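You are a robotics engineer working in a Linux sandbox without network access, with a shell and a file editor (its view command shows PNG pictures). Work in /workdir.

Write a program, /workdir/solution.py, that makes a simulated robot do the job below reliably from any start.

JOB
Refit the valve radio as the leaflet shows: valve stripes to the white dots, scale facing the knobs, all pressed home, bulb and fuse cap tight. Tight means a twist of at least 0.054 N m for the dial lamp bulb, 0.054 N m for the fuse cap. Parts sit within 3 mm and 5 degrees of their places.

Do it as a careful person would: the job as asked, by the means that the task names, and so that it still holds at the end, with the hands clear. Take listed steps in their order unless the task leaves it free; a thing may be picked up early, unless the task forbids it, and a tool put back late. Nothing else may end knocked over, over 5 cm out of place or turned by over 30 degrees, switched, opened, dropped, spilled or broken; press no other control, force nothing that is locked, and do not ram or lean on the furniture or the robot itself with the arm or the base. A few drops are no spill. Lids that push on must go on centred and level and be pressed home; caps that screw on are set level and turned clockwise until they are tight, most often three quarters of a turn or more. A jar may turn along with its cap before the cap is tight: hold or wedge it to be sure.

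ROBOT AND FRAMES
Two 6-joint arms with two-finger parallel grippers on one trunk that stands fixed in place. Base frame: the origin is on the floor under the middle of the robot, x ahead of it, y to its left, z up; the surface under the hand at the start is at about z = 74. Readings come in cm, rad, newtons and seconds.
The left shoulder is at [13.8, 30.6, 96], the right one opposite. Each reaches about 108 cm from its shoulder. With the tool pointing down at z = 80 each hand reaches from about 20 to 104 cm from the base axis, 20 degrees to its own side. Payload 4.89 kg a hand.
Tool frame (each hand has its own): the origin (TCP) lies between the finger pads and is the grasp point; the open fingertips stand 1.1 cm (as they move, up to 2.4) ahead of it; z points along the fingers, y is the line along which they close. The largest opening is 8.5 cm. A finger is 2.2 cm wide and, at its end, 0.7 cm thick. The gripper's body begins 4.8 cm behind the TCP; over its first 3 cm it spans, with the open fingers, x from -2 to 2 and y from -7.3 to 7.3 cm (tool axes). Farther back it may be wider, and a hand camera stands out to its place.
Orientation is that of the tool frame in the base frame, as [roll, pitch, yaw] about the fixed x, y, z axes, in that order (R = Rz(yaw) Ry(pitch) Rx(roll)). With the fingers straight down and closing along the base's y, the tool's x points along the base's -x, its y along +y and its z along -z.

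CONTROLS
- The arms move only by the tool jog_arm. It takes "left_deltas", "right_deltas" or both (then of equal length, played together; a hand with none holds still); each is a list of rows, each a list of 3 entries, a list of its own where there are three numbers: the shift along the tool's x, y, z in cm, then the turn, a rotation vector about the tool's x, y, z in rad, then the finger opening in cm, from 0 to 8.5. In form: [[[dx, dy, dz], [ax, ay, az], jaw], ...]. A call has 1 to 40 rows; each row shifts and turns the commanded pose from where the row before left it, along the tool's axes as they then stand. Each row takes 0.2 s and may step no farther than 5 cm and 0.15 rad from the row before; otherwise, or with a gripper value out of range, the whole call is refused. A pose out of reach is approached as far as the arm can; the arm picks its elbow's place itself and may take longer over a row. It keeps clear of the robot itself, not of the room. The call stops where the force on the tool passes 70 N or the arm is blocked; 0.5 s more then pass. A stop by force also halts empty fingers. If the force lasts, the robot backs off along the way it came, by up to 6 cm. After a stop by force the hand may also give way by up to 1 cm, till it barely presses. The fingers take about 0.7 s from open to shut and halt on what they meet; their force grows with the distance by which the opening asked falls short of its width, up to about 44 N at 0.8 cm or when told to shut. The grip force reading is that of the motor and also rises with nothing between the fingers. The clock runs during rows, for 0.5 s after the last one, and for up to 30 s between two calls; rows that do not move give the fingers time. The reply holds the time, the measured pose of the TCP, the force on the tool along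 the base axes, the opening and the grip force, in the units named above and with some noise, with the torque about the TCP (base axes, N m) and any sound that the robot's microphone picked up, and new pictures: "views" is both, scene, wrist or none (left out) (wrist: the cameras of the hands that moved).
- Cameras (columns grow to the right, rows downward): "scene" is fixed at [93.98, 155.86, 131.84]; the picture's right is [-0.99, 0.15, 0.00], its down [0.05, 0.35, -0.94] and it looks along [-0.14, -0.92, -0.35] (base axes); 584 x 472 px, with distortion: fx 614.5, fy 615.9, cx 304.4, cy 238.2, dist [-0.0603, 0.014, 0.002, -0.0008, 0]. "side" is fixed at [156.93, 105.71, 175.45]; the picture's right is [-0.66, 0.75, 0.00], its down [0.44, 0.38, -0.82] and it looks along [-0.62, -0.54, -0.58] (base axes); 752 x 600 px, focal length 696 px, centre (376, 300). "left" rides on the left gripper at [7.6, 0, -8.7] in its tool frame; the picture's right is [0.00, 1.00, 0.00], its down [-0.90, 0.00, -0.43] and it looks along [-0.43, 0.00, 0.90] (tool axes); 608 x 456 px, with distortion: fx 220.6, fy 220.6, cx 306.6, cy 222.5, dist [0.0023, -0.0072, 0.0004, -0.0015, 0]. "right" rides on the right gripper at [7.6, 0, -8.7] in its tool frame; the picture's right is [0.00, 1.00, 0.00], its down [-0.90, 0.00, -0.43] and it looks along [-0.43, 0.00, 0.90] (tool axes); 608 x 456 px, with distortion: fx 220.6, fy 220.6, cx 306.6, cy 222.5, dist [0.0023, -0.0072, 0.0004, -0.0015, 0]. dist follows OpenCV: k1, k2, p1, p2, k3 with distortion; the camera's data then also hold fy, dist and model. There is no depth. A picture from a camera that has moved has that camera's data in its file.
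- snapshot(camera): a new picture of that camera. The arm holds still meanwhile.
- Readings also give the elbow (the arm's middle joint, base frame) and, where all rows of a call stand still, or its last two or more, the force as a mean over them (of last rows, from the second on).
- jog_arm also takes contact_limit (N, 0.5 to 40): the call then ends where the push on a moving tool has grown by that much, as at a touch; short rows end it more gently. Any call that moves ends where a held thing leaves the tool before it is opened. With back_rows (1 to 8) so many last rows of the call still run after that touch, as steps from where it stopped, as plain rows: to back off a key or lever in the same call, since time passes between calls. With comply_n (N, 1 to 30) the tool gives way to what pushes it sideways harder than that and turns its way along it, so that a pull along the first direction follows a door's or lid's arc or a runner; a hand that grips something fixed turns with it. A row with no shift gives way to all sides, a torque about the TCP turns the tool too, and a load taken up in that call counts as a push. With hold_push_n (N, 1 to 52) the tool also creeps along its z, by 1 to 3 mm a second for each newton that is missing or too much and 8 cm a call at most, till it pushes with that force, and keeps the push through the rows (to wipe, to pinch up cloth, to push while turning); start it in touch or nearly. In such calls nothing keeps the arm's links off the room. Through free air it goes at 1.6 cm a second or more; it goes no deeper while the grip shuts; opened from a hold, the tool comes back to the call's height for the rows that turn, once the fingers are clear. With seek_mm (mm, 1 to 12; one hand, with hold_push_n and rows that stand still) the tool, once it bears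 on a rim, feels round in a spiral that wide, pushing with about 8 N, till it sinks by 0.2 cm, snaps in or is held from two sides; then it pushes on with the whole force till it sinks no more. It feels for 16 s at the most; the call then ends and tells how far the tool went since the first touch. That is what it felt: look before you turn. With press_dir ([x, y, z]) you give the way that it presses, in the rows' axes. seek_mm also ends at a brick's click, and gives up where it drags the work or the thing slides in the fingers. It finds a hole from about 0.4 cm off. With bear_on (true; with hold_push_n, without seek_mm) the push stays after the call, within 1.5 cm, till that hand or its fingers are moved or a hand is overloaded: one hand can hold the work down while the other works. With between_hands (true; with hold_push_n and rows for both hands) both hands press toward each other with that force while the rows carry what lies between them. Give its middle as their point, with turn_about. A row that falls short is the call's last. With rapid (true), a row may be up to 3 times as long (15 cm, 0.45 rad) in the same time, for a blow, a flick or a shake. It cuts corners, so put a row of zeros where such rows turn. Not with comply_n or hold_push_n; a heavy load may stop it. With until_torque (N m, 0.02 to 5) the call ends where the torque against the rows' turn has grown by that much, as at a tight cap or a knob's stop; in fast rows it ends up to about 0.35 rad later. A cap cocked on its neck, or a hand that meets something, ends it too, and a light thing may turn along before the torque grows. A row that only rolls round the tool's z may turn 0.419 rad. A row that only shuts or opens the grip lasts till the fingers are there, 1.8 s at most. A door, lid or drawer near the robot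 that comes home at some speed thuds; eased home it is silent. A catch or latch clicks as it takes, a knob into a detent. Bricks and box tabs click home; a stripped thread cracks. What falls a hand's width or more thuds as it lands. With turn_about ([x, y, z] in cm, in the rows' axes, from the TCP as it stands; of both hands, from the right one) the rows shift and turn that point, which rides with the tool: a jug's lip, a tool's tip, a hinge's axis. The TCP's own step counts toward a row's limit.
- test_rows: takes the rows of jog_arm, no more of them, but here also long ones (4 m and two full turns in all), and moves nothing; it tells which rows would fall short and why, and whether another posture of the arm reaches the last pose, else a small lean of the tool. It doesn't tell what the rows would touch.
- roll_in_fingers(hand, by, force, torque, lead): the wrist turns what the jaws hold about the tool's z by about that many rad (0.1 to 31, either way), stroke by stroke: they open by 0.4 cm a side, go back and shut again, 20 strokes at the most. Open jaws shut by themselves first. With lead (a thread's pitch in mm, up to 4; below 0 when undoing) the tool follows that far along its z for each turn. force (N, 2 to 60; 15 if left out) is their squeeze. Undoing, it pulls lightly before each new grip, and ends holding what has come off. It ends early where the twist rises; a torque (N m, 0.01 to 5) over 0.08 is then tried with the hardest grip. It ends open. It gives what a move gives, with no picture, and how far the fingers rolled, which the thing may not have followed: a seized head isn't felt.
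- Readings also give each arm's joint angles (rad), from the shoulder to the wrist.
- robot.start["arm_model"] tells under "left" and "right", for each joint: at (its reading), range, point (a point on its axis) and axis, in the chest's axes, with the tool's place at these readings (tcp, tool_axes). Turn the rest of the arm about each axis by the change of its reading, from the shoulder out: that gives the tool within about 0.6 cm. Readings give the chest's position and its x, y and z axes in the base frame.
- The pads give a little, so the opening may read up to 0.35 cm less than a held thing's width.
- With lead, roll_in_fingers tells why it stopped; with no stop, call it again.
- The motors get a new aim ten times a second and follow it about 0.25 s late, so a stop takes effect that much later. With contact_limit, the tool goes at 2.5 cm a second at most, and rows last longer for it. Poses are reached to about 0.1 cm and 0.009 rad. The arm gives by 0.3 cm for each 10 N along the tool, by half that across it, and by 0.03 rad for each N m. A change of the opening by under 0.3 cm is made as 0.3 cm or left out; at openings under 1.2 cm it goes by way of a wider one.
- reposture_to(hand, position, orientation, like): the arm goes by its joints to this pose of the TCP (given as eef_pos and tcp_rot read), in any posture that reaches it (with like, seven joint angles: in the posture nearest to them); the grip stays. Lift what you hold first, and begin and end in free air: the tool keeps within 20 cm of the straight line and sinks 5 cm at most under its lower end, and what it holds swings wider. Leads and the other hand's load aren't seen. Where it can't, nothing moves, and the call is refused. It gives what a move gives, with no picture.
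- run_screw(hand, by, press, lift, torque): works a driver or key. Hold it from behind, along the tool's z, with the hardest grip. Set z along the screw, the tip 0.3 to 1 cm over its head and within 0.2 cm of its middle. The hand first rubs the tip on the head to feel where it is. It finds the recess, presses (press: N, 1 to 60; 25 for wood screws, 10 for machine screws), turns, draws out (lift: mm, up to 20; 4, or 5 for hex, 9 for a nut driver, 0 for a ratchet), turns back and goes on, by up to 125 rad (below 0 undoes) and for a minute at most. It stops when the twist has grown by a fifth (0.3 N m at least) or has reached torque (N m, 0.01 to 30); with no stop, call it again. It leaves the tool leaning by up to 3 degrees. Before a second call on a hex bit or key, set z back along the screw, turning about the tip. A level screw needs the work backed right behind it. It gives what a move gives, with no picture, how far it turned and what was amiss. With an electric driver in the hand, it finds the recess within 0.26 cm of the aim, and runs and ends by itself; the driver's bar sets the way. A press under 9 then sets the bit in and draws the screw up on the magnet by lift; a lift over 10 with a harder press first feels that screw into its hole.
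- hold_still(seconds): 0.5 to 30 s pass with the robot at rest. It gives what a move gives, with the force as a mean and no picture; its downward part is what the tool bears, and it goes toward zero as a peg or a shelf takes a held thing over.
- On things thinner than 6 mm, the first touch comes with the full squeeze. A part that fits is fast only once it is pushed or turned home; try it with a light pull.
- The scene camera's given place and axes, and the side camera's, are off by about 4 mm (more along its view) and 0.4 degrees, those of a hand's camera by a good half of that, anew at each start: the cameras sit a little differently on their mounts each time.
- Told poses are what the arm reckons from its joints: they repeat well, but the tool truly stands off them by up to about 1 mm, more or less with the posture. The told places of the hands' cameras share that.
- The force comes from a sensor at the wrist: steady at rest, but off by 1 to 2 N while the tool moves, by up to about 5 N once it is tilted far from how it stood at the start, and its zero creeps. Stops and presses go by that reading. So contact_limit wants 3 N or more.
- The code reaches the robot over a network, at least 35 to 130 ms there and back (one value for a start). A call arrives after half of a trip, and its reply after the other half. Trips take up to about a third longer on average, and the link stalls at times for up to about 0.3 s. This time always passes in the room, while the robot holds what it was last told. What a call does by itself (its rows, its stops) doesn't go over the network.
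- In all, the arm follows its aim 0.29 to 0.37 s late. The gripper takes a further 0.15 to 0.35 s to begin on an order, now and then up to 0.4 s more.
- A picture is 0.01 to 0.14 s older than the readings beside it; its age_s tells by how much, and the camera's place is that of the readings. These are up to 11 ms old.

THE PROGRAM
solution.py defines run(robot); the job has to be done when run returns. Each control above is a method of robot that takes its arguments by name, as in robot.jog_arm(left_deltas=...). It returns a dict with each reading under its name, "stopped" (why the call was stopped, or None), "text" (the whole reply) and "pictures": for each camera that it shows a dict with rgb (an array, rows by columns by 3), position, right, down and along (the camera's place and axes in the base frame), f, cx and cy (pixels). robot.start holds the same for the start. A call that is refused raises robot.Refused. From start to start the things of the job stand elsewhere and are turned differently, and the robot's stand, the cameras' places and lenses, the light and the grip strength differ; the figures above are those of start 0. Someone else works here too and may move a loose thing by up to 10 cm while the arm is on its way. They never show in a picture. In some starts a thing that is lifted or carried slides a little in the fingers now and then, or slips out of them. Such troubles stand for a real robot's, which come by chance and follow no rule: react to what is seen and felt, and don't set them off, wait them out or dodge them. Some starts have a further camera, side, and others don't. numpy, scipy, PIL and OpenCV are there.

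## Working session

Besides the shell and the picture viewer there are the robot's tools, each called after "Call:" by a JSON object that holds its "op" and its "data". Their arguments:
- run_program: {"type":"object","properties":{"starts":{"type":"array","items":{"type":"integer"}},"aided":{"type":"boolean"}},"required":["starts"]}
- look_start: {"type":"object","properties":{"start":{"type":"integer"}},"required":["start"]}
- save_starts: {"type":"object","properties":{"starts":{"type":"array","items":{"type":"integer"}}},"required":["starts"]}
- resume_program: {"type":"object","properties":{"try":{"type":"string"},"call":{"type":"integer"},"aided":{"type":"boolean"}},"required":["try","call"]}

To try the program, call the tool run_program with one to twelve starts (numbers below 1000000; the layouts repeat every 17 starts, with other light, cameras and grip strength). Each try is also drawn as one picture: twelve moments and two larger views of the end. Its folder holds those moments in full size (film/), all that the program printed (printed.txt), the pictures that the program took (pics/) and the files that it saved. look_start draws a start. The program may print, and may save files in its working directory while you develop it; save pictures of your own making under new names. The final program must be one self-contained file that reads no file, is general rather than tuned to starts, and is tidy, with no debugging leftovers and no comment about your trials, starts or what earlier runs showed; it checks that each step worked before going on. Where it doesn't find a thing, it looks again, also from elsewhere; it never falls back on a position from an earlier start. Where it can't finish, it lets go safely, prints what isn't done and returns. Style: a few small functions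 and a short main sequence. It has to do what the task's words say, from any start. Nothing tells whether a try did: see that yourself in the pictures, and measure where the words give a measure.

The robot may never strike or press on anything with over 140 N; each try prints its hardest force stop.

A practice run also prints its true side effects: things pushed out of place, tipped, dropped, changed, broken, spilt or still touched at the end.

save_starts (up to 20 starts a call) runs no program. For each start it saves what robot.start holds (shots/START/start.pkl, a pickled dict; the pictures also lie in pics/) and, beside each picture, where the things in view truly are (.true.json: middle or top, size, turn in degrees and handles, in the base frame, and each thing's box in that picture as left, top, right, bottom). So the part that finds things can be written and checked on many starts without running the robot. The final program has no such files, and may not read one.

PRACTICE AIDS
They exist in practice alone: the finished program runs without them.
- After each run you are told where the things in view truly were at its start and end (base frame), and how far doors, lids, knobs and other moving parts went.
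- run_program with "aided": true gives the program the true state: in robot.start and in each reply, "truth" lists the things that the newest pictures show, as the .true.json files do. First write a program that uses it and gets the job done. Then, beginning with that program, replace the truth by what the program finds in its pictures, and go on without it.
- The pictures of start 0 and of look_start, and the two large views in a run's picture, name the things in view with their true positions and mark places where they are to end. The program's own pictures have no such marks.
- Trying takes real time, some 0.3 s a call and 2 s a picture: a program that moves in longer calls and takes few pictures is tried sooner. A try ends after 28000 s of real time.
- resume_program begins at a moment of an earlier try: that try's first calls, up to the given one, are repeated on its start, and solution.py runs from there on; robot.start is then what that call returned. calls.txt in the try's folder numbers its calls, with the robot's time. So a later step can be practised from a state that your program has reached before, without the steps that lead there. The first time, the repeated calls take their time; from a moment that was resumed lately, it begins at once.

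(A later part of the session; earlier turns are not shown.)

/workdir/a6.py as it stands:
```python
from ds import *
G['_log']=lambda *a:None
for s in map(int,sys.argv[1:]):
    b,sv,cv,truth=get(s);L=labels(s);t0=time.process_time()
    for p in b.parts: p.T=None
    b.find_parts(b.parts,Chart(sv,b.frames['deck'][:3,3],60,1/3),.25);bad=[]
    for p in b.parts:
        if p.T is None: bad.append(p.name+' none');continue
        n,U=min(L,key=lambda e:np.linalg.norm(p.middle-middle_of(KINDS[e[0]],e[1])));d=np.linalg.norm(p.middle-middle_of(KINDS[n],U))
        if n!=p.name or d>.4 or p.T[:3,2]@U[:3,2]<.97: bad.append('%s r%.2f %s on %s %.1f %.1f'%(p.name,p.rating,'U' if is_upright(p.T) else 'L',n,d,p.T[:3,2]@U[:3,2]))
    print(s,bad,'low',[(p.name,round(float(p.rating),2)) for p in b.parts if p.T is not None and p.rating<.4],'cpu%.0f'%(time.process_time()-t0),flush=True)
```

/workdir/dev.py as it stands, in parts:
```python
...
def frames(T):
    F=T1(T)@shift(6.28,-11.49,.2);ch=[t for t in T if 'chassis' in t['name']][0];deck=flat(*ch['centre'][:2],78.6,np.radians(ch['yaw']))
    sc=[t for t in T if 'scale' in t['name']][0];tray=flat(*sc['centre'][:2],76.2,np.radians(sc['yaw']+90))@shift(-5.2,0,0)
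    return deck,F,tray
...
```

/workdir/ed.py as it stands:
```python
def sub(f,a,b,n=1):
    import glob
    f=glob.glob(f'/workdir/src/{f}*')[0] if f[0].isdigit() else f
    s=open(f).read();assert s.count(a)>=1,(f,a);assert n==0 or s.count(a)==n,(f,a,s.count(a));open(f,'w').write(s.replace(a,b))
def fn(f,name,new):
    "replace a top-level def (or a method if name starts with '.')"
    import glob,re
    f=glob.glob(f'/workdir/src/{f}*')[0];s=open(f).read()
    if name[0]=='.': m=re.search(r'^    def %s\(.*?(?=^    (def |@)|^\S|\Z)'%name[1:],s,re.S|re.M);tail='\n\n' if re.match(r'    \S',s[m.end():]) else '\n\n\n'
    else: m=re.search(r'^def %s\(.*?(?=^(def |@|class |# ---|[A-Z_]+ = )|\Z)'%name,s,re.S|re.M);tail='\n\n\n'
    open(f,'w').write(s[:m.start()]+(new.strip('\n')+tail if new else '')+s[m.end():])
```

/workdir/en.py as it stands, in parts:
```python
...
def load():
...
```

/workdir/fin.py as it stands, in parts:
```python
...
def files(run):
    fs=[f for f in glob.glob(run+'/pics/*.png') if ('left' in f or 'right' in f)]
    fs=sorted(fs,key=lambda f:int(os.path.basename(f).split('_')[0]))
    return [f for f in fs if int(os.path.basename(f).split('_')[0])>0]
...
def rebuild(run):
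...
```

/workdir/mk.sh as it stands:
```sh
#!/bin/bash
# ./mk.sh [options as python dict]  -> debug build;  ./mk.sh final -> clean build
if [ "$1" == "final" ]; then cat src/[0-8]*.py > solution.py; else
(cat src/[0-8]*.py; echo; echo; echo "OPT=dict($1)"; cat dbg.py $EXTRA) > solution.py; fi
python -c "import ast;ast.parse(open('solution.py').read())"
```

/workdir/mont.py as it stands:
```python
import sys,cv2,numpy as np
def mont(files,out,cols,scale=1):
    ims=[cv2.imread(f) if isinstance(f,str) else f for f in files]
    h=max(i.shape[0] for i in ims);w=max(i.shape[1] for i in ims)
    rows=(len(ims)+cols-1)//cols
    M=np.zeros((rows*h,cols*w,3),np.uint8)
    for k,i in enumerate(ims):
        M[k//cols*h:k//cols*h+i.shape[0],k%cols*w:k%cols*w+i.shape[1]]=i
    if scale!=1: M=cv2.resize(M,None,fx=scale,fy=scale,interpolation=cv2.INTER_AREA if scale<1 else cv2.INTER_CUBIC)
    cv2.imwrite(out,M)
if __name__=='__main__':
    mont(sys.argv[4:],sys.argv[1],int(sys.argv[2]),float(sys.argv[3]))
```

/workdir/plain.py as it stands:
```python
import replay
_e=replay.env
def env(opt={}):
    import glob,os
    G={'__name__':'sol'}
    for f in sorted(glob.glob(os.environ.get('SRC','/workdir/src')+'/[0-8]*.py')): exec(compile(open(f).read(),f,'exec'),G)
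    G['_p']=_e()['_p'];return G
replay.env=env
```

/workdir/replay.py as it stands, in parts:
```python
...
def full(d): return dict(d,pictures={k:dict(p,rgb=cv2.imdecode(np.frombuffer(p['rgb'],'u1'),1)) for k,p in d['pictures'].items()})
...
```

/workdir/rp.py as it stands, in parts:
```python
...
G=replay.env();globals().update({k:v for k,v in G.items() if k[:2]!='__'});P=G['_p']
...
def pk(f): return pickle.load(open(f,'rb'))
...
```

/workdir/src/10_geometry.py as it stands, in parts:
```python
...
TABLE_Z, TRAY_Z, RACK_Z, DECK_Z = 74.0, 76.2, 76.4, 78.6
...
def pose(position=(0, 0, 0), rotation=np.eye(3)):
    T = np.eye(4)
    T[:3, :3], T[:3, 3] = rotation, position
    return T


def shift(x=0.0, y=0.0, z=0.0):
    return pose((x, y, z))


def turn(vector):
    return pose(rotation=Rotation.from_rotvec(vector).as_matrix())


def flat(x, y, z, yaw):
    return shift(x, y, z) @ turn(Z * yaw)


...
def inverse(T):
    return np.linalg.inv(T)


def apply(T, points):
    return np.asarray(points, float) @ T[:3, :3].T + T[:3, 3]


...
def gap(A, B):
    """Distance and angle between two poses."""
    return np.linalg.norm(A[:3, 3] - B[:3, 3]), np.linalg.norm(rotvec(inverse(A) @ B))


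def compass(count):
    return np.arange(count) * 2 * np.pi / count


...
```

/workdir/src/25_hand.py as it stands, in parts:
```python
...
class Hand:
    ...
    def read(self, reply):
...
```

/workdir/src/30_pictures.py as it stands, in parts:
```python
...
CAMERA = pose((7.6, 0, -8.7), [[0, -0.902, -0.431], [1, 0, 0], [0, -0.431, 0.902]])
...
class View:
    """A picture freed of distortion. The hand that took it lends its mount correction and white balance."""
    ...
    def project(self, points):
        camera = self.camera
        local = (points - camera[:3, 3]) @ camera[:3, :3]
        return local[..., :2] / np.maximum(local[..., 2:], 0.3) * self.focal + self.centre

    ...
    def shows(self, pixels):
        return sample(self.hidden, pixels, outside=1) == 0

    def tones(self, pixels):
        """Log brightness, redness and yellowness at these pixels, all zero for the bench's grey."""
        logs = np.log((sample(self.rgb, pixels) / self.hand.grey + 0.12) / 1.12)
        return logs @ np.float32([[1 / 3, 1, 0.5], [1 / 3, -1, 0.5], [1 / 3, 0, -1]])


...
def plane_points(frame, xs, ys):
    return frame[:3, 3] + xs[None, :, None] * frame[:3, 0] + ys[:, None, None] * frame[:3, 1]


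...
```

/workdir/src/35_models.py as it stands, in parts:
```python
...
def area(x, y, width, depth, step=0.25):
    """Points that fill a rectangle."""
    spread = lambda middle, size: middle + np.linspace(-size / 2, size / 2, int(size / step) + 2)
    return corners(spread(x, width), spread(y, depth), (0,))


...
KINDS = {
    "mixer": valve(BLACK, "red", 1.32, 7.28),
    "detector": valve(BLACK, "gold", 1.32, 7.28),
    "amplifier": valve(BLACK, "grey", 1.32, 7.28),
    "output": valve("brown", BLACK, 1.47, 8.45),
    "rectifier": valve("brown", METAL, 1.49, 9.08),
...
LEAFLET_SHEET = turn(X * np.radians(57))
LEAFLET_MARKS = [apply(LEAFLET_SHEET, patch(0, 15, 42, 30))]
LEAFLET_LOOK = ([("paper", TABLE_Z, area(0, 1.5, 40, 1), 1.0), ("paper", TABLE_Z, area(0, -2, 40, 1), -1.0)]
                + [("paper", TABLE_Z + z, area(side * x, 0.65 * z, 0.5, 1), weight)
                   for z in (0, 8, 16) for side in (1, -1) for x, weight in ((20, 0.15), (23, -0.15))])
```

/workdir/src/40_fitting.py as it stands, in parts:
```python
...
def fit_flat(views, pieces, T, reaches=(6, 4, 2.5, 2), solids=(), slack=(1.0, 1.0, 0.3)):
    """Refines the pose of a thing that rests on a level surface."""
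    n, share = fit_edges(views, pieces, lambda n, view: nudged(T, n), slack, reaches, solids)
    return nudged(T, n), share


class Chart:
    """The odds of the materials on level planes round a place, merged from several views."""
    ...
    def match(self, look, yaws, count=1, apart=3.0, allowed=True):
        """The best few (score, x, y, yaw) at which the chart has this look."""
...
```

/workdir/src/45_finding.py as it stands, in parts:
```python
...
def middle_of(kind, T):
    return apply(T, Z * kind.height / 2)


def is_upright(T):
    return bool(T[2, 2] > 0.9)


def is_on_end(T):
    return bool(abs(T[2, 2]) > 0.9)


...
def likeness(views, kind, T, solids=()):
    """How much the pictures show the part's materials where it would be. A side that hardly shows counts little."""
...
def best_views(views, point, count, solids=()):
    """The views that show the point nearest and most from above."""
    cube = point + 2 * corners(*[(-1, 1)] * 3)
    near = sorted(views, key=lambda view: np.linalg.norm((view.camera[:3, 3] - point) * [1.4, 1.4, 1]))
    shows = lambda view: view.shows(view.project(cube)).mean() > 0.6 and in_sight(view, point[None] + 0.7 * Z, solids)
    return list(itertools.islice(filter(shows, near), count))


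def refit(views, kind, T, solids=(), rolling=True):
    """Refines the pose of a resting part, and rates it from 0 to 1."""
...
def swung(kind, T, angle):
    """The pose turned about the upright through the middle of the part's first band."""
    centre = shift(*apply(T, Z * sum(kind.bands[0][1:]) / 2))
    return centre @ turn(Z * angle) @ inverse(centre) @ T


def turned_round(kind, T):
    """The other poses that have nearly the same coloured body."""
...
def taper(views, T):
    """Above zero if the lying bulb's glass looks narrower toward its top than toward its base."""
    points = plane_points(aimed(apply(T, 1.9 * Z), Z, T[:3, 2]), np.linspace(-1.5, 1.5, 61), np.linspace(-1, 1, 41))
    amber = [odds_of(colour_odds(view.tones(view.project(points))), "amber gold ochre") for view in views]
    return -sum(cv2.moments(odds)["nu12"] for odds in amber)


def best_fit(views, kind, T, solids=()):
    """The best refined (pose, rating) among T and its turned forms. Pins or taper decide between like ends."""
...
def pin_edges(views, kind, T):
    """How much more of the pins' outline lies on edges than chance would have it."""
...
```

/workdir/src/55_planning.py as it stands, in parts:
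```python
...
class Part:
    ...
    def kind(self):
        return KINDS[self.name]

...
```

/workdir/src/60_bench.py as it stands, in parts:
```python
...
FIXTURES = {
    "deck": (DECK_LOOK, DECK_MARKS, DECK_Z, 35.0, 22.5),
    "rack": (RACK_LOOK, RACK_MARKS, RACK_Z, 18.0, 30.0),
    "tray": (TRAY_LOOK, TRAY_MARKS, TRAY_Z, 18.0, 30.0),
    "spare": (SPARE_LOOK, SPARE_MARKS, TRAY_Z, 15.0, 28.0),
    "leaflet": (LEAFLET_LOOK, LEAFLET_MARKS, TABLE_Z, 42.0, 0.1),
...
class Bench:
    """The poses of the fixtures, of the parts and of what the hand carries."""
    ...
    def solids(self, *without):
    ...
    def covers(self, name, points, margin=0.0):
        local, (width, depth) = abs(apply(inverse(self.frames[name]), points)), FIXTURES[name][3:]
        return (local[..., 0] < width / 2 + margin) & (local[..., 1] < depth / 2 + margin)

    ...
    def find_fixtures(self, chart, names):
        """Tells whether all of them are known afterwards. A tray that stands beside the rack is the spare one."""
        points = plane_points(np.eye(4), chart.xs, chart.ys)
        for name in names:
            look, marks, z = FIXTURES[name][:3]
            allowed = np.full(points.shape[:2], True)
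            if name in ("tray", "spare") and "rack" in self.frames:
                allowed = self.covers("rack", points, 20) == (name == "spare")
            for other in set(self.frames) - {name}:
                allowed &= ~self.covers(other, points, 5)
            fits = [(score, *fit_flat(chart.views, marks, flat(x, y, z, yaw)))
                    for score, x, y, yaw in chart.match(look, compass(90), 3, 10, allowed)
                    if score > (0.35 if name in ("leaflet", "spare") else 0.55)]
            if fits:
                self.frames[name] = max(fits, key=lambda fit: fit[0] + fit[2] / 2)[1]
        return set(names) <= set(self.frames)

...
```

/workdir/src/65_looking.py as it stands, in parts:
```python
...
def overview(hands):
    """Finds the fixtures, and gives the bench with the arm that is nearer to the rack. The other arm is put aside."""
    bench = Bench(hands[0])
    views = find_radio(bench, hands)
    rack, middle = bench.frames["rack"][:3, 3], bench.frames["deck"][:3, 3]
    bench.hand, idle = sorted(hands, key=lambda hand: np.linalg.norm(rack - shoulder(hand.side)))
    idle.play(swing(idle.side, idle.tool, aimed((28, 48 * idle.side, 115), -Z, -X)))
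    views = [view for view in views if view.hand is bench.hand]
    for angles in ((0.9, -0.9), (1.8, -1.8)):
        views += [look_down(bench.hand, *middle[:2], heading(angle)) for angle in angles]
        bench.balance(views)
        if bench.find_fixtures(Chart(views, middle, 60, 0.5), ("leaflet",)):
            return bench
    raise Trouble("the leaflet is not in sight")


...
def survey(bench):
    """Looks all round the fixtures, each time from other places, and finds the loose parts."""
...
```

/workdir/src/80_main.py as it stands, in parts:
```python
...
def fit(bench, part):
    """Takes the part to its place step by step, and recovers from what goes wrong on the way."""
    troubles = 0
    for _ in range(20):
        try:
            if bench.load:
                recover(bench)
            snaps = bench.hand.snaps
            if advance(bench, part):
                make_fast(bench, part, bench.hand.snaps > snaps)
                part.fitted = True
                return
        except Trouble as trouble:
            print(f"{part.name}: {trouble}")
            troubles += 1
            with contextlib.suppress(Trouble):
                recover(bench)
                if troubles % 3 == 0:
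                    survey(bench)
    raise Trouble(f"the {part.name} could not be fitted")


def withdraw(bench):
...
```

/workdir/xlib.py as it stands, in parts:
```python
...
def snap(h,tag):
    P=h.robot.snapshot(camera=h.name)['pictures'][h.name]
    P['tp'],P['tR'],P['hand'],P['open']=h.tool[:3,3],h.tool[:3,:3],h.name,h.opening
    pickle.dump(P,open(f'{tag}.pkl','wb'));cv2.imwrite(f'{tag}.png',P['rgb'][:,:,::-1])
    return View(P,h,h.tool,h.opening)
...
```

```bash
cd /workdir; cat > lf4.py <<'EOF'
import plain
from fin import *
runs=[r for r in sorted(glob.glob('runs/03[0-6]_start*')) if os.path.isdir(r+'/pics')]
seen=set();k=int(sys.argv[1])
class Stop(Exception): pass
def ff(self,chart,names):
    if names!=('leaflet',): return _ff(self,chart,names)
    points = plane_points(np.eye(4), chart.xs, chart.ys);allowed = np.full(points.shape[:2], True)
    for other in self.frames: allowed &= ~self.covers(other, points, 5)
    look, marks, z = FIXTURES['leaflet'][:3];D=inverse(self.frames['deck']);out=[]
    for m in ('paper brass','paper brass silver'):
        lk=[(m,)+t[1:] for t in look]
        fits = [(score, *fit_flat(chart.views, marks, flat(x, y, z, yaw))) for score, x, y, yaw in chart.match(lk, compass(90), 3, 10, allowed)]
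        fits.sort(key=lambda f:-f[0]-f[2]/2)
        out.append(' '.join('%.2f/%.2f @%.0f,%.0f'%(a,c,*(D@T)[:2,3]) for a,T,c in fits[:2]))
    print(s,s%17,' | '.join(out),flush=True)
    if s in (92,122,109,104,120):
        T=fits[0][1]
        for nm,pts in (('in',apply(T@LEAFLET_SHEET,area(0,.8,40,.4))),('out',apply(T,area(0,-2,40,1)))):
            print('    ',s,nm,[np.median(v.tones(v.project(pts))[v.shows(v.project(pts))],0).round(3).tolist() for v in chart.views if v.shows(v.project(pts)).any()])
    raise Stop
_ff=Bench.find_fixtures;Bench.find_fixtures=ff
for run in runs[::-1]:
    s=int(run.split('start')[1])
    if s in seen or s%2!=k or s<73 or s%17 not in (1,7,2,3,6,9,15) or len(files(run))<9: continue
    seen.add(s)
    try: rebuild(run)
    except Stop: pass
EOF
(OMP_NUM_THREADS=1 timeout 400 python lf4.py 0 > /tmp/h0.txt 2>&1 &) ; OMP_NUM_THREADS=1 timeout 400 python lf4.py 1 > /tmp/h1.txt 2>&1; sleep 15; cat /tmp/h0.txt /tmp/h1.txt | sort -k2,2n -k1,1n | sed -E 's/([0-9]\.[0-9]{3})[0-9]+/\1/g' | cut -c1-170
```

```text
     92 in [[0.363, -0.012, -0.010], [0.308, -0.010, -0.008], [0.312, -0.010, -0.008], [0.448, -0.012, -0.010]]
     92 out [[-0.178, -0.003, 0.004], [-0.216, -0.0, -0.001], [-0.196, 0.001, 0.004], [-0.072, -0.003, 0.0]]
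     104 in [[0.412, -0.003, -0.001], [0.330, -0.003, 0.004], [0.222, -0.001, 0.009], [0.202, -0.001, 0.010]]
     104 out [[-0.085, -0.004, 0.010], [-0.233, -0.001, -0.002], [-0.196, -0.002, -0.006], [-0.289, -0.0, -0.0]]
     109 in [[0.370, -0.007, -0.008], [0.277, -0.004, 0.0], [0.418, -0.008, -0.010], [0.347, -0.004, -0.004]]
     109 out [[-0.135, -0.001, -0.001], [-0.238, -0.001, -0.004], [-0.063, -0.002, -0.003], [-0.170, -0.002, -0.002]]
     120 in [[0.474, 0.004, 0.008], [0.331, 0.004, 0.012], [0.202, 0.004, 0.014], [0.307, 0.004, 0.013]]
     120 out [[-0.041, -0.001, 0.003], [-0.187, -0.001, 0.0], [-0.146, -0.001, -0.0], [-0.141, -0.0, 0.003]]
     122 in [[0.462, -0.006, -0.007], [0.287, -0.004, -0.003], [0.277, -0.004, -0.001], [0.386, -0.004, -0.002]]
     122 out [[-0.002, -0.004, 0.017], [-0.207, 0.002, 0.002], [-0.143, 0.001, -0.003], [-0.103, 0.001, -0.0]]
86 1 0.75/0.51 @3,18 0.50/0.42 @3,29 | 1.02/0.51 @3,18 0.65/0.50 @4,67
103 1 0.66/0.60 @4,18 0.53/0.44 @-0,28 | 0.97/0.60 @4,18 0.63/0.44 @3,68
120 1 0.89/0.71 @4,18 0.59/0.36 @-21,38 | 1.04/0.78 @3,18 0.67/0.44 @-3,68
87 2 0.75/0.79 @9,16 0.55/0.34 @-17,32 | 0.92/0.78 @9,16 0.77/0.27 @-19,37
104 2 0.62/0.34 @10,17 0.46/0.33 @3,27 | 0.89/0.40 @9,16 0.72/0.22 @-19,37
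121 2 0.75/0.45 @9,17 0.54/0.39 @21,34 | 0.89/0.70 @10,16 0.70/0.31 @-18,36
88 3 0.89/0.65 @-1,17 0.63/0.30 @18,65 | 0.99/0.65 @-1,17 0.79/0.28 @18,65
105 3 0.86/0.67 @-1,17 0.58/0.29 @12,30 | 0.99/0.67 @-1,17 0.77/0.27 @17,65
122 3 0.49/0.57 @-0,17 0.46/0.42 @1,49 | 0.88/0.63 @-1,17 0.72/0.25 @17,65
91 6 0.69/0.59 @1,19 0.49/0.37 @-5,29 | 0.90/0.59 @1,19 0.59/0.64 @7,68
108 6 0.58/0.61 @0,19 0.53/0.36 @3,52 | 0.92/0.61 @0,19 0.59/0.52 @5,67
75 7 0.57/0.61 @-27,-1 0.45/0.29 @-38,-6 | 0.88/0.61 @-27,-1 0.63/0.19 @-67,16
92 7 0.47/0.33 @-38,-5 0.41/0.32 @-49,-13 | 0.94/0.58 @-28,-1 0.65/0.24 @-68,15
109 7 0.42/0.44 @-29,-0 0.45/0.29 @-39,-5 | 0.93/0.45 @-28,-0 0.69/0.31 @-68,-10
77 9 0.73/0.72 @-26,-8 0.57/0.26 @-62,-27 | 0.91/0.72 @-26,-9 0.71/0.33 @-30,-30
94 9 0.57/0.67 @-26,-8 0.48/0.30 @-62,-24 | 0.87/0.65 @-26,-9 0.73/0.30 @-62,-27
111 9 0.73/0.63 @-26,-8 0.58/0.40 @-59,-13 | 0.91/0.63 @-26,-8 0.80/0.43 @-59,-15
83 15 0.61/0.48 @1,20 0.46/0.35 @-3,29 | 0.90/0.42 @-0,20 0.58/0.66 @5,68
100 15 0.74/0.64 @1,20 0.48/0.38 @10,62 | 0.97/0.65 @0,20 0.58/0.26 @19,63
117 15 0.81/0.70 @0,20 0.50/0.34 @6,53 | 0.97/0.70 @0,20 0.59/0.32 @-20,64
```

```bash
cd /workdir; cat > e39.py <<'EOF'
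from ed import *
sub('35','''LEAFLET_LOOK = ([("paper", TABLE_Z, area(0, 1.5, 40, 1), 1.0), ("paper", TABLE_Z, area(0, -2, 40, 1), -1.0)]
                + [("paper", TABLE_Z + z,''','''PALE = "paper silver brass"
LEAFLET_LOOK = ([(PALE, TABLE_Z, area(0, 1.5, 40, 1), 1.0), (PALE, TABLE_Z, area(0, -2, 40, 1), -1.0)]
                + [(PALE, TABLE_Z + z,''')
sub('60','''(0.35 if name in ("leaflet", "spare") else 0.55)''','''(0.35 if name == "spare" else 0.55)''')
sub('65','Chart(views, middle, 60, 0.5), ("leaflet",)','Chart(views, middle, 50, 0.5), ("leaflet",)')
EOF
python e39.py; grep -n "PALE" src/*.py; grep "mixer" runs/034_start85/log.txt | head -5 | cut -c1-160; grep "mixer" runs/035_start102/log.txt | head -3 | cut -c1-160;  cat > m85.py <<'EOF'
import plain
from fin import *
_r=Bench.ratings
def r(self,part,views,poses,expected):
    f=_r(self,part,views,poses,expected)
    if part.name=='mixer': print([(round(a,2),P(T)) for a,_,T in f if a>.1])
    return f
Bench.ratings=r
b,H,F=rebuild('runs/034_start85');print(P(b.parts[9].T),H['left'].grey,pk('runs/034_start85/state_00.pkl')['hand']['grey'])
EOF
python m85.py 2>&1 | tail
```

```text
src/35_models.py:163:PALE = "paper silver brass"
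src/35_models.py:164:LEAFLET_LOOK = ([(PALE, TABLE_Z, area(0, 1.5, 40, 1), 1.0), (PALE, TABLE_Z, area(0, -2, 40, 1), -1.0)]
src/35_models.py:165:                + [(PALE, TABLE_Z + z, area(side * x, 0.65 * z, 0.5, 1), weight)
                      mixer (81.38 48.23 75.52 ax-50 el-2) r0.69 err[ 0.12 -0.06  0.01] tyaw-130.0 ttilt92
 780 1416s c118 fit #9 mixer
 780 1416s c118   inspect mixer
 784 1424s c118     Bench.find_parts -> mixer (81.32 48.20 75.52 ax-50 el-2) r0.87 err[ 0.08 -0.07  0.01] tyaw-130.0 ttilt92
 812 1474s c129   inspect mixer
                      mixer (81.26 48.13 75.52 ax-50 el-2) r0.69 
 791 1448s c 93 fit #9 mixer
 791 1448s c 93   inspect mixer
[]
[(np.float64(0.4), '(81.38 48.21 75.52 ax-37 el-2)'), (np.float64(0.26), '(89.57 42.65 75.52 ax158 el-2)'), (np.float64(0.13), '(121.53 67.16 74.00 up yaw-0 tilt0.0)')]
(81.38 48.21 75.52 ax-37 el-2) [109.37 105.27  95.36] [109.37 105.27  95.37]
```

```bash
cd /workdir; cat > m85.py <<'EOF'
import plain
from fin import *
_r=G['refit']
def r(views,kind,T,*a,**k):
    f=_r(views,kind,T,*a,**k)
    if kind is KINDS['mixer'] and gap(T,shift(81.4,48.2,75.5))[0]<4: print(P(T),'->',P(f[0]),round(f[1],2),len(views))
    return f
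G['refit']=r
b,H,F=rebuild('runs/034_start85');print(KINDS['mixer'].bands,KINDS['output'].bands,KINDS['capacitor'].bands)
EOF
python m85.py 2>&1 | tail -20
```

```text
(81.34 48.48 75.52 ax-45 el-2) -> (81.38 48.21 75.52 ax-37 el-2) 0.42 3
(81.38 48.21 75.52 ax-37 el-2) -> (81.37 48.22 75.52 ax-36 el-2) 0.4 3
(81.19 47.92 75.52 ax-29 el-2) -> (81.25 48.05 75.52 ax-32 el-2) 0.34 3
(81.60 48.47 75.52 ax-46 el-2) -> (81.43 48.28 75.52 ax-37 el-2) 0.37 3
(('black dusk', 1.3, 3.3), ('red', 3.3, 6.78)) (('brown', 1.3, 3.3), ('black dusk', 3.3, 7.949999999999999)) (('blue', 1.3, 7.05),)
```

```bash
cd /workdir; cat > closeev.py <<'EOF'
from rp import *
import re,os
G['_log']=lambda *a:None
k=int(sys.argv[1]);rng=np.random.default_rng(k);out=[];t0=time.time()
def variant(views,kind,T,so,angles):
    views=best_views(views,middle_of(kind,T),3,so)
    best=max((refit(views,kind,o,so) for o in [T]+turned_round(kind,T)),key=lambda f:f[1]);res=[]
    best2=max(best,refit(views,kind,best[0],so),key=lambda f:f[1]);res.append(best2)
    for aa in angles:
        res.append(max([res[-1]]+[refit(views,kind,swung(kind,best[0],a),so) for a in aa],key=lambda f:f[1]))
    return res
for f in sorted(glob.glob('runs/03[245]_start*/log.txt'))[k::2]:
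    if time.time()-t0>480: break
    L=open(f).read().splitlines();run=f[:-8];done=set()
    first=replay.full(pickle.load(open(run+'/log.pkl','rb'))[3]);LL=replay.load(run);snap={n:d for n,name,kw,d in LL if name=='snapshot'}
    for i,l in enumerate(L):
        if 'inspect ' in l and '->' not in l and '!!' not in l:
            nm=l.split('inspect ')[1].strip();n=int(l.split()[0])
            if nm not in('detector','output','rectifier','mixer','amplifier','capacitor') or nm in done: continue
            done.add(nm)
            G['_R']=R=type('R',(),dict(r=None,start=first,truth={}))()
            try: b=G['_restore'](R,f'{run}/state_i{n}.pkl')
            except Exception: continue
            p=[p for p in b.parts if p.name==nm][0]
            if p.T is None or is_on_end(p.T) or n+4 not in snap or n+2 not in snap: continue
            V=[]
            for m in (n+2,n+4):
                pic=replay.full(snap[m])['pictures'][b.hand.name];told=pose(pic['position'],np.c_[pic['right'],pic['down'],pic['along']]);V.append(View(pic,b.hand,told@inverse(CAMERA),8.5))
            so=b.solids(p);runs=[variant(V,p.kind,swung(p.kind,p.T,a),so,((.15,-.15),(.3,-.3))) for a in (0,.22,-.22)]
            ref=max((r[-1] for r in runs),key=lambda f:f[1])
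            if ref[1]<.45: continue
            ang=lambda T:np.degrees(np.arccos(min(1,T[:3,2]@ref[0][:3,2])))
            e=[[ang(x[0]) for x in r] for r in runs];out+=e
            if np.max(e)>3: print(run[5:],nm,'r%.2f'%ref[1],np.round(e).astype(int).tolist(),flush=True)
print(len(out),(np.array(out)>3).sum(0))
EOF
(OMP_NUM_THREADS=1 timeout 570 python closeev.py 0 > /tmp/h0.txt 2>&1 &) ; OMP_NUM_THREADS=1 timeout 570 python closeev.py 1 > /tmp/h1.txt 2>&1; sleep 8; cat /tmp/h0.txt /tmp/h1.txt | cut -c1-170
```

```text
032_start72 output r0.73 [[0, 0, 0], [13, 0, 0], [14, 0, 0]]
032_start72 mixer r0.74 [[0, 0, 0], [11, 0, 0], [1, 1, 1]]
032_start75 capacitor r0.93 [[0, 0, 0], [180, 180, 180], [180, 180, 180]]
032_start75 output r0.65 [[0, 0, 0], [6, 0, 0], [0, 0, 0]]
032_start77 capacitor r0.94 [[0, 0, 0], [0, 0, 0], [180, 180, 180]]
032_start81 capacitor r0.95 [[0, 0, 0], [179, 179, 179], [179, 179, 179]]
032_start81 detector r0.60 [[0, 0, 0], [2, 2, 2], [9, 0, 0]]
032_start81 output r0.65 [[12, 12, 2], [17, 12, 0], [0, 0, 0]]
032_start83 capacitor r0.96 [[0, 0, 0], [180, 180, 180], [0, 0, 0]]
034_start85 capacitor r0.85 [[0, 0, 0], [4, 0, 0], [8, 0, 0]]
034_start85 mixer r0.80 [[0, 0, 0], [13, 0, 0], [2, 0, 0]]
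034_start87 capacitor r0.96 [[0, 0, 0], [180, 180, 180], [0, 0, 0]]
034_start89 mixer r0.78 [[0, 0, 0], [5, 0, 0], [3, 0, 0]]
034_start91 capacitor r0.94 [[0, 0, 0], [180, 180, 180], [0, 0, 0]]
034_start91 rectifier r0.78 [[0, 0, 0], [7, 0, 0], [0, 0, 0]]
034_start93 capacitor r0.91 [[0, 0, 0], [180, 180, 180], [180, 180, 180]]
034_start93 mixer r0.74 [[0, 0, 0], [11, 0, 0], [3, 0, 0]]
034_start95 capacitor r0.96 [[0, 0, 0], [180, 180, 180], [180, 180, 180]]
034_start95 detector r0.60 [[1, 1, 1], [4, 1, 1], [13, 0, 0]]
034_start95 rectifier r0.49 [[0, 0, 0], [4, 1, 1], [1, 1, 1]]
034_start95 amplifier r0.57 [[0, 0, 0], [11, 0, 0], [4, 1, 1]]
035_start100 rectifier r0.69 [[0, 0, 0], [5, 0, 0], [0, 0, 0]]
035_start102 capacitor r0.89 [[0, 0, 0], [14, 2, 0], [16, 0, 0]]
035_start102 rectifier r0.56 [[0, 0, 0], [0, 0, 0], [4, 1, 1]]
035_start102 mixer r0.81 [[0, 0, 0], [14, 0, 0], [2, 0, 0]]
035_start104 output r0.68 [[0, 0, 0], [0, 0, 0], [4, 0, 0]]
035_start104 mixer r0.74 [[0, 0, 0], [3, 0, 0], [0, 0, 0]]
035_start104 amplifier r0.67 [[1, 0, 0], [12, 1, 1], [3, 1, 1]]
035_start106 capacitor r0.76 [[0, 0, 0], [0, 0, 0], [180, 180, 180]]
035_start106 output r0.81 [[0, 0, 0], [13, 0, 0], [11, 0, 0]]
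035_start106 mixer r0.75 [[0, 0, 0], [11, 1, 1], [2, 0, 0]]
035_start108 capacitor r0.92 [[0, 0, 0], [180, 180, 180], [180, 180, 180]]
035_start108 rectifier r0.72 [[0, 0, 0], [9, 0, 0], [0, 0, 0]]
035_start110 capacitor r0.95 [[0, 0, 0], [0, 0, 0], [180, 180, 180]]
035_start110 mixer r0.71 [[0, 0, 0], [14, 5, 1], [2, 0, 0]]
234 [48 19 16]
032_start70 amplifier r0.69 [[1, 1, 1], [12, 0, 0], [0, 0, 0]]
032_start73 capacitor r0.95 [[0, 0, 0], [180, 180, 180], [180, 180, 180]]
032_start73 output r0.77 [[18, 13, 0], [32, 21, 16], [0, 0, 0]]
032_start73 rectifier r0.69 [[0, 0, 0], [7, 0, 0], [8, 0, 0]]
032_start76 capacitor r0.97 [[0, 0, 0], [0, 0, 0], [180, 180, 180]]
032_start76 rectifier r0.59 [[0, 0, 0], [4, 0, 0], [0, 0, 0]]
032_start76 mixer r0.74 [[0, 0, 0], [13, 0, 0], [0, 0, 0]]
032_start79 capacitor r0.90 [[0, 0, 0], [180, 180, 180], [180, 180, 180]]
032_start79 output r0.68 [[0, 0, 0], [5, 0, 0], [1, 0, 0]]
032_start82 capacitor r0.95 [[0, 0, 0], [0, 0, 0], [180, 180, 180]]
032_start82 output r0.81 [[0, 0, 0], [9, 0, 0], [0, 0, 0]]
032_start82 rectifier r0.66 [[0, 0, 0], [9, 0, 0], [12, 0, 0]]
032_start84 output r0.65 [[0, 0, 0], [0, 0, 0], [7, 0, 0]]
032_start84 rectifier r0.64 [[0, 0, 0], [0, 0, 0], [5, 0, 0]]
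034_start86 capacitor r0.89 [[0, 0, 0], [180, 180, 180], [180, 180, 180]]
034_start88 capacitor r0.94 [[0, 0, 0], [180, 180, 180], [180, 180, 180]]
034_start90 capacitor r0.94 [[0, 0, 0], [0, 0, 0], [180, 180, 180]]
034_start90 output r0.80 [[18, 9, 0], [31, 20, 16], [0, 0, 0]]
034_start90 rectifier r0.74 [[1, 1, 1], [9, 0, 0], [8, 0, 0]]
034_start90 amplifier r0.62 [[1, 1, 1], [1, 1, 1], [6, 0, 0]]
034_start92 capacitor r0.91 [[0, 0, 0], [180, 180, 180], [180, 180, 180]]
034_start92 detector r0.71 [[0, 0, 0], [0, 0, 0], [6, 0, 0]]
034_start92 output r0.68 [[0, 0, 0], [5, 0, 0], [0, 0, 0]]
034_start94 capacitor r0.94 [[0, 0, 0], [180, 180, 180], [180, 180, 180]]
034_start94 output r0.80 [[0, 0, 0], [0, 0, 0], [4, 0, 0]]
034_start97 output r0.80 [[0, 0, 0], [8, 0, 0], [7, 0, 0]]
034_start97 rectifier r0.55 [[0, 0, 0], [4, 0, 0], [0, 0, 0]]
035_start101 output r0.69 [[0, 0, 0], [0, 0, 0], [4, 0, 0]]
035_start103 capacitor r0.91 [[0, 0, 0], [180, 180, 180], [180, 180, 180]]
035_start103 output r0.68 [[2, 0, 0], [7, 0, 0], [2, 0, 0]]
035_start105 capacitor r0.97 [[0, 0, 0], [0, 0, 0], [180, 180, 180]]
035_start105 detector r0.71 [[0, 0, 0], [0, 0, 0], [11, 0, 0]]
035_start105 rectifier r0.55 [[0, 0, 0], [5, 1, 1], [1, 1, 1]]
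035_start107 capacitor r0.95 [[0, 0, 0], [180, 180, 180], [180, 180, 180]]
035_start107 output r0.79 [[18, 9, 0], [28, 19, 19], [0, 0, 0]]
035_start107 rectifier r0.72 [[0, 0, 0], [7, 0, 0], [7, 0, 0]]
035_start109 capacitor r0.93 [[0, 0, 0], [1, 0, 0], [180, 180, 180]]
035_start109 rectifier r0.65 [[0, 0, 0], [5, 0, 0], [1, 0, 0]]
035_start111 capacitor r0.92 [[0, 0, 0], [0, 0, 0], [179, 180, 180]]
273 [55 28 25]
```

```bash
cd /workdir; cat > e40.py <<'EOF'
from ed import *
fn('45','best_fit','''def best_fit(views, kind, T, solids=()):
    """The best refined (pose, rating) among T and its turned forms. Pins or taper decide between like ends."""
    views = best_views(views, middle_of(kind, T), 3, solids)
    if likeness(views, kind, T, solids) < 0.2:
        return T, 0.0
    best_of = lambda poses: max((refit(views, kind, other, solids) for other in poses), key=lambda fit: fit[1])
    T, rating = best_of([T] + turned_round(kind, T))
    aside = [swung(kind, T, angle) for angle in (0.15, -0.15, 0.3, -0.3) if kind.bands and not is_on_end(T)]
    T, rating = max((T, rating), best_of([T] + aside * (rating > 0.15)), key=lambda fit: fit[1])
    if kind.symmetry > 1 and not is_on_end(T):
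        angles = (0,) if kind.square else compass(12)[:6]
        pins = lambda T: max(pin_edges(views, kind, T @ turn(Z * angle)) for angle in angles)
        T = max(T, refit(views, kind, swung(kind, T, np.pi), solids)[0], key=pins)
    if kind is KINDS["bulb"] and not is_upright(T) and taper(views, T) < 0:
        T = swung(kind, T, np.pi)
    return T, rating
''')
EOF
python e40.py; sed -i 's/aside \* (rating > 0.15)/aside * int(rating > 0.15)/' src/45_finding.py; for f in runs/03[2-5]_start*/log.txt; do awk -v f=$f '/ fit #/{n=0;p=$5" "$6} /!!/{n++; if(n>m){m=n;q=p}} END{if(m>=3)print f,m,q}' $f; done; grep -c "GAVE UP" runs/03[2-5]_start*/log.txt | grep -v ":0"; sed -n 80,100p dbg.py
(for s in 17 18 19 20 21 22 23 24 25; do echo $s; done | xargs env OMP_NUM_THREADS=1 python a6.py > /tmp/h0.txt 2>&1 &) ; OMP_NUM_THREADS=1 python a6.py 26 27 28 29 30 31 32 33 2>&1 | cut -c1-220; sleep 45; cut -c1-220 /tmp/h0.txt
```

```text
runs/032_start73/log.txt 5 #15 fuse
runs/032_start79/log.txt 4 fit #5
runs/032_start82/log.txt 4 fit #1
runs/034_start86/log.txt 4 #15 fuse
runs/034_start87/log.txt 4 #4 capacitor
runs/034_start93/log.txt 4 fit #0
runs/032_start70/log.txt:1
runs/032_start73/log.txt:1
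runs/032_start79/log.txt:1
runs/032_start82/log.txt:1
runs/034_start86/log.txt:1
runs/034_start87/log.txt:2
runs/034_start89/log.txt:1
runs/034_start93/log.txt:2
exec(open('/workdir/dbg_wraps.py').read())
_run=run
class _GiveUp(BaseException): pass
_troubles=[0];_recover=recover
def recover(*a,**k):
    _troubles[0]+=1
    try: _recover(*a,**k)
    finally:
        if _troubles[0]>=OPT.get('troubles',99): raise _GiveUp()
def run(robot):
    global _R
    _R=_Rec(robot)
    if not _off(robot): open('opt.txt','w').write(repr(OPT))
    try:
        if 'state' in OPT or 'only' in OPT or 'upto' in OPT:
            if 'state' in OPT: bench=_restore(_R,OPT['state'].replace('/workdir/','') if _off(robot) else OPT['state'])
            else:
                bench=overview([Hand(_R,'left'),Hand(_R,'right')]);calibrate(bench);survey(bench)
            only=OPT.get('only',range(OPT.get('upto',19)))
            if isinstance(only,dict): only=only.get(int((OPT.get('dir') or os.getcwd()).split('start')[-1].split('_')[0]),range(19))
            failed=[]
26 [] low [] cpu27
27 [] low [] cpu33
28 [] low [] cpu41
29 [] low [] cpu41
30 [] low [] cpu43
31 [] low [] cpu55
32 ['bulb none'] low [] cpu46
33 [] low [] cpu52
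17 [] low [] cpu37
18 [] low [('detector', 0.27)] cpu37
19 ['bulb r0.64 L on bulb 0.8 -1.0'] low [] cpu39
20 ['bulb none'] low [('coil can', 0.34)] cpu57
21 [] low [] cpu48
22 [] low [] cpu51
23 [] low [] cpu47
24 ['bulb none'] low [] cpu52
```

```bash
cd /workdir; (SRC=/workdir/bak/src_036 OMP_NUM_THREADS=1 python a6.py 32 19 18 > /tmp/h0.txt 2>&1 &) ; SRC=/workdir/bak/src_036 OMP_NUM_THREADS=1 python a6.py 20 24 31 2>&1 | cut -c1-220; sleep 5; cut -c1-220 /tmp/h0.txt
```

```text
20 ['bulb none'] low [('coil can', 0.34)] cpu48
24 ['bulb none'] low [('coil can', 0.4)] cpu45
31 [] low [] cpu45
32 ['bulb none'] low [] cpu41
19 ['bulb r0.64 L on bulb 0.7 -1.0'] low [] cpu37
18 ['rectifier r0.29 L on rectifier 0.3 1.0'] low [('detector', 0.27), ('rectifier', 0.29)] cpu48
25 [] low [] cpu50
```

```bash
cd /workdir; cat > e41.py <<'EOF'
from ed import *
sub('80','''                if troubles % 3 == 0:
                    survey(bench)
''','''                if troubles % 3 == 0:
                    survey(bench)
            if troubles == 10:
                break
''')
EOF
python e41.py; cp -r src bak/src_037; awk 'length>120' src/*.py; ./mk.sh "upto=19,troubles=6,until=3500"; rm -rf runs/036_start115/pics/{[1-9][0-9][0-9][0-9]}_* runs/036_start112/pics/[1-9][0-9][0-9][0-9]_*; df -h . | tail -1
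```

```text
/dev/vda        252G   14G   68G  18% /
```

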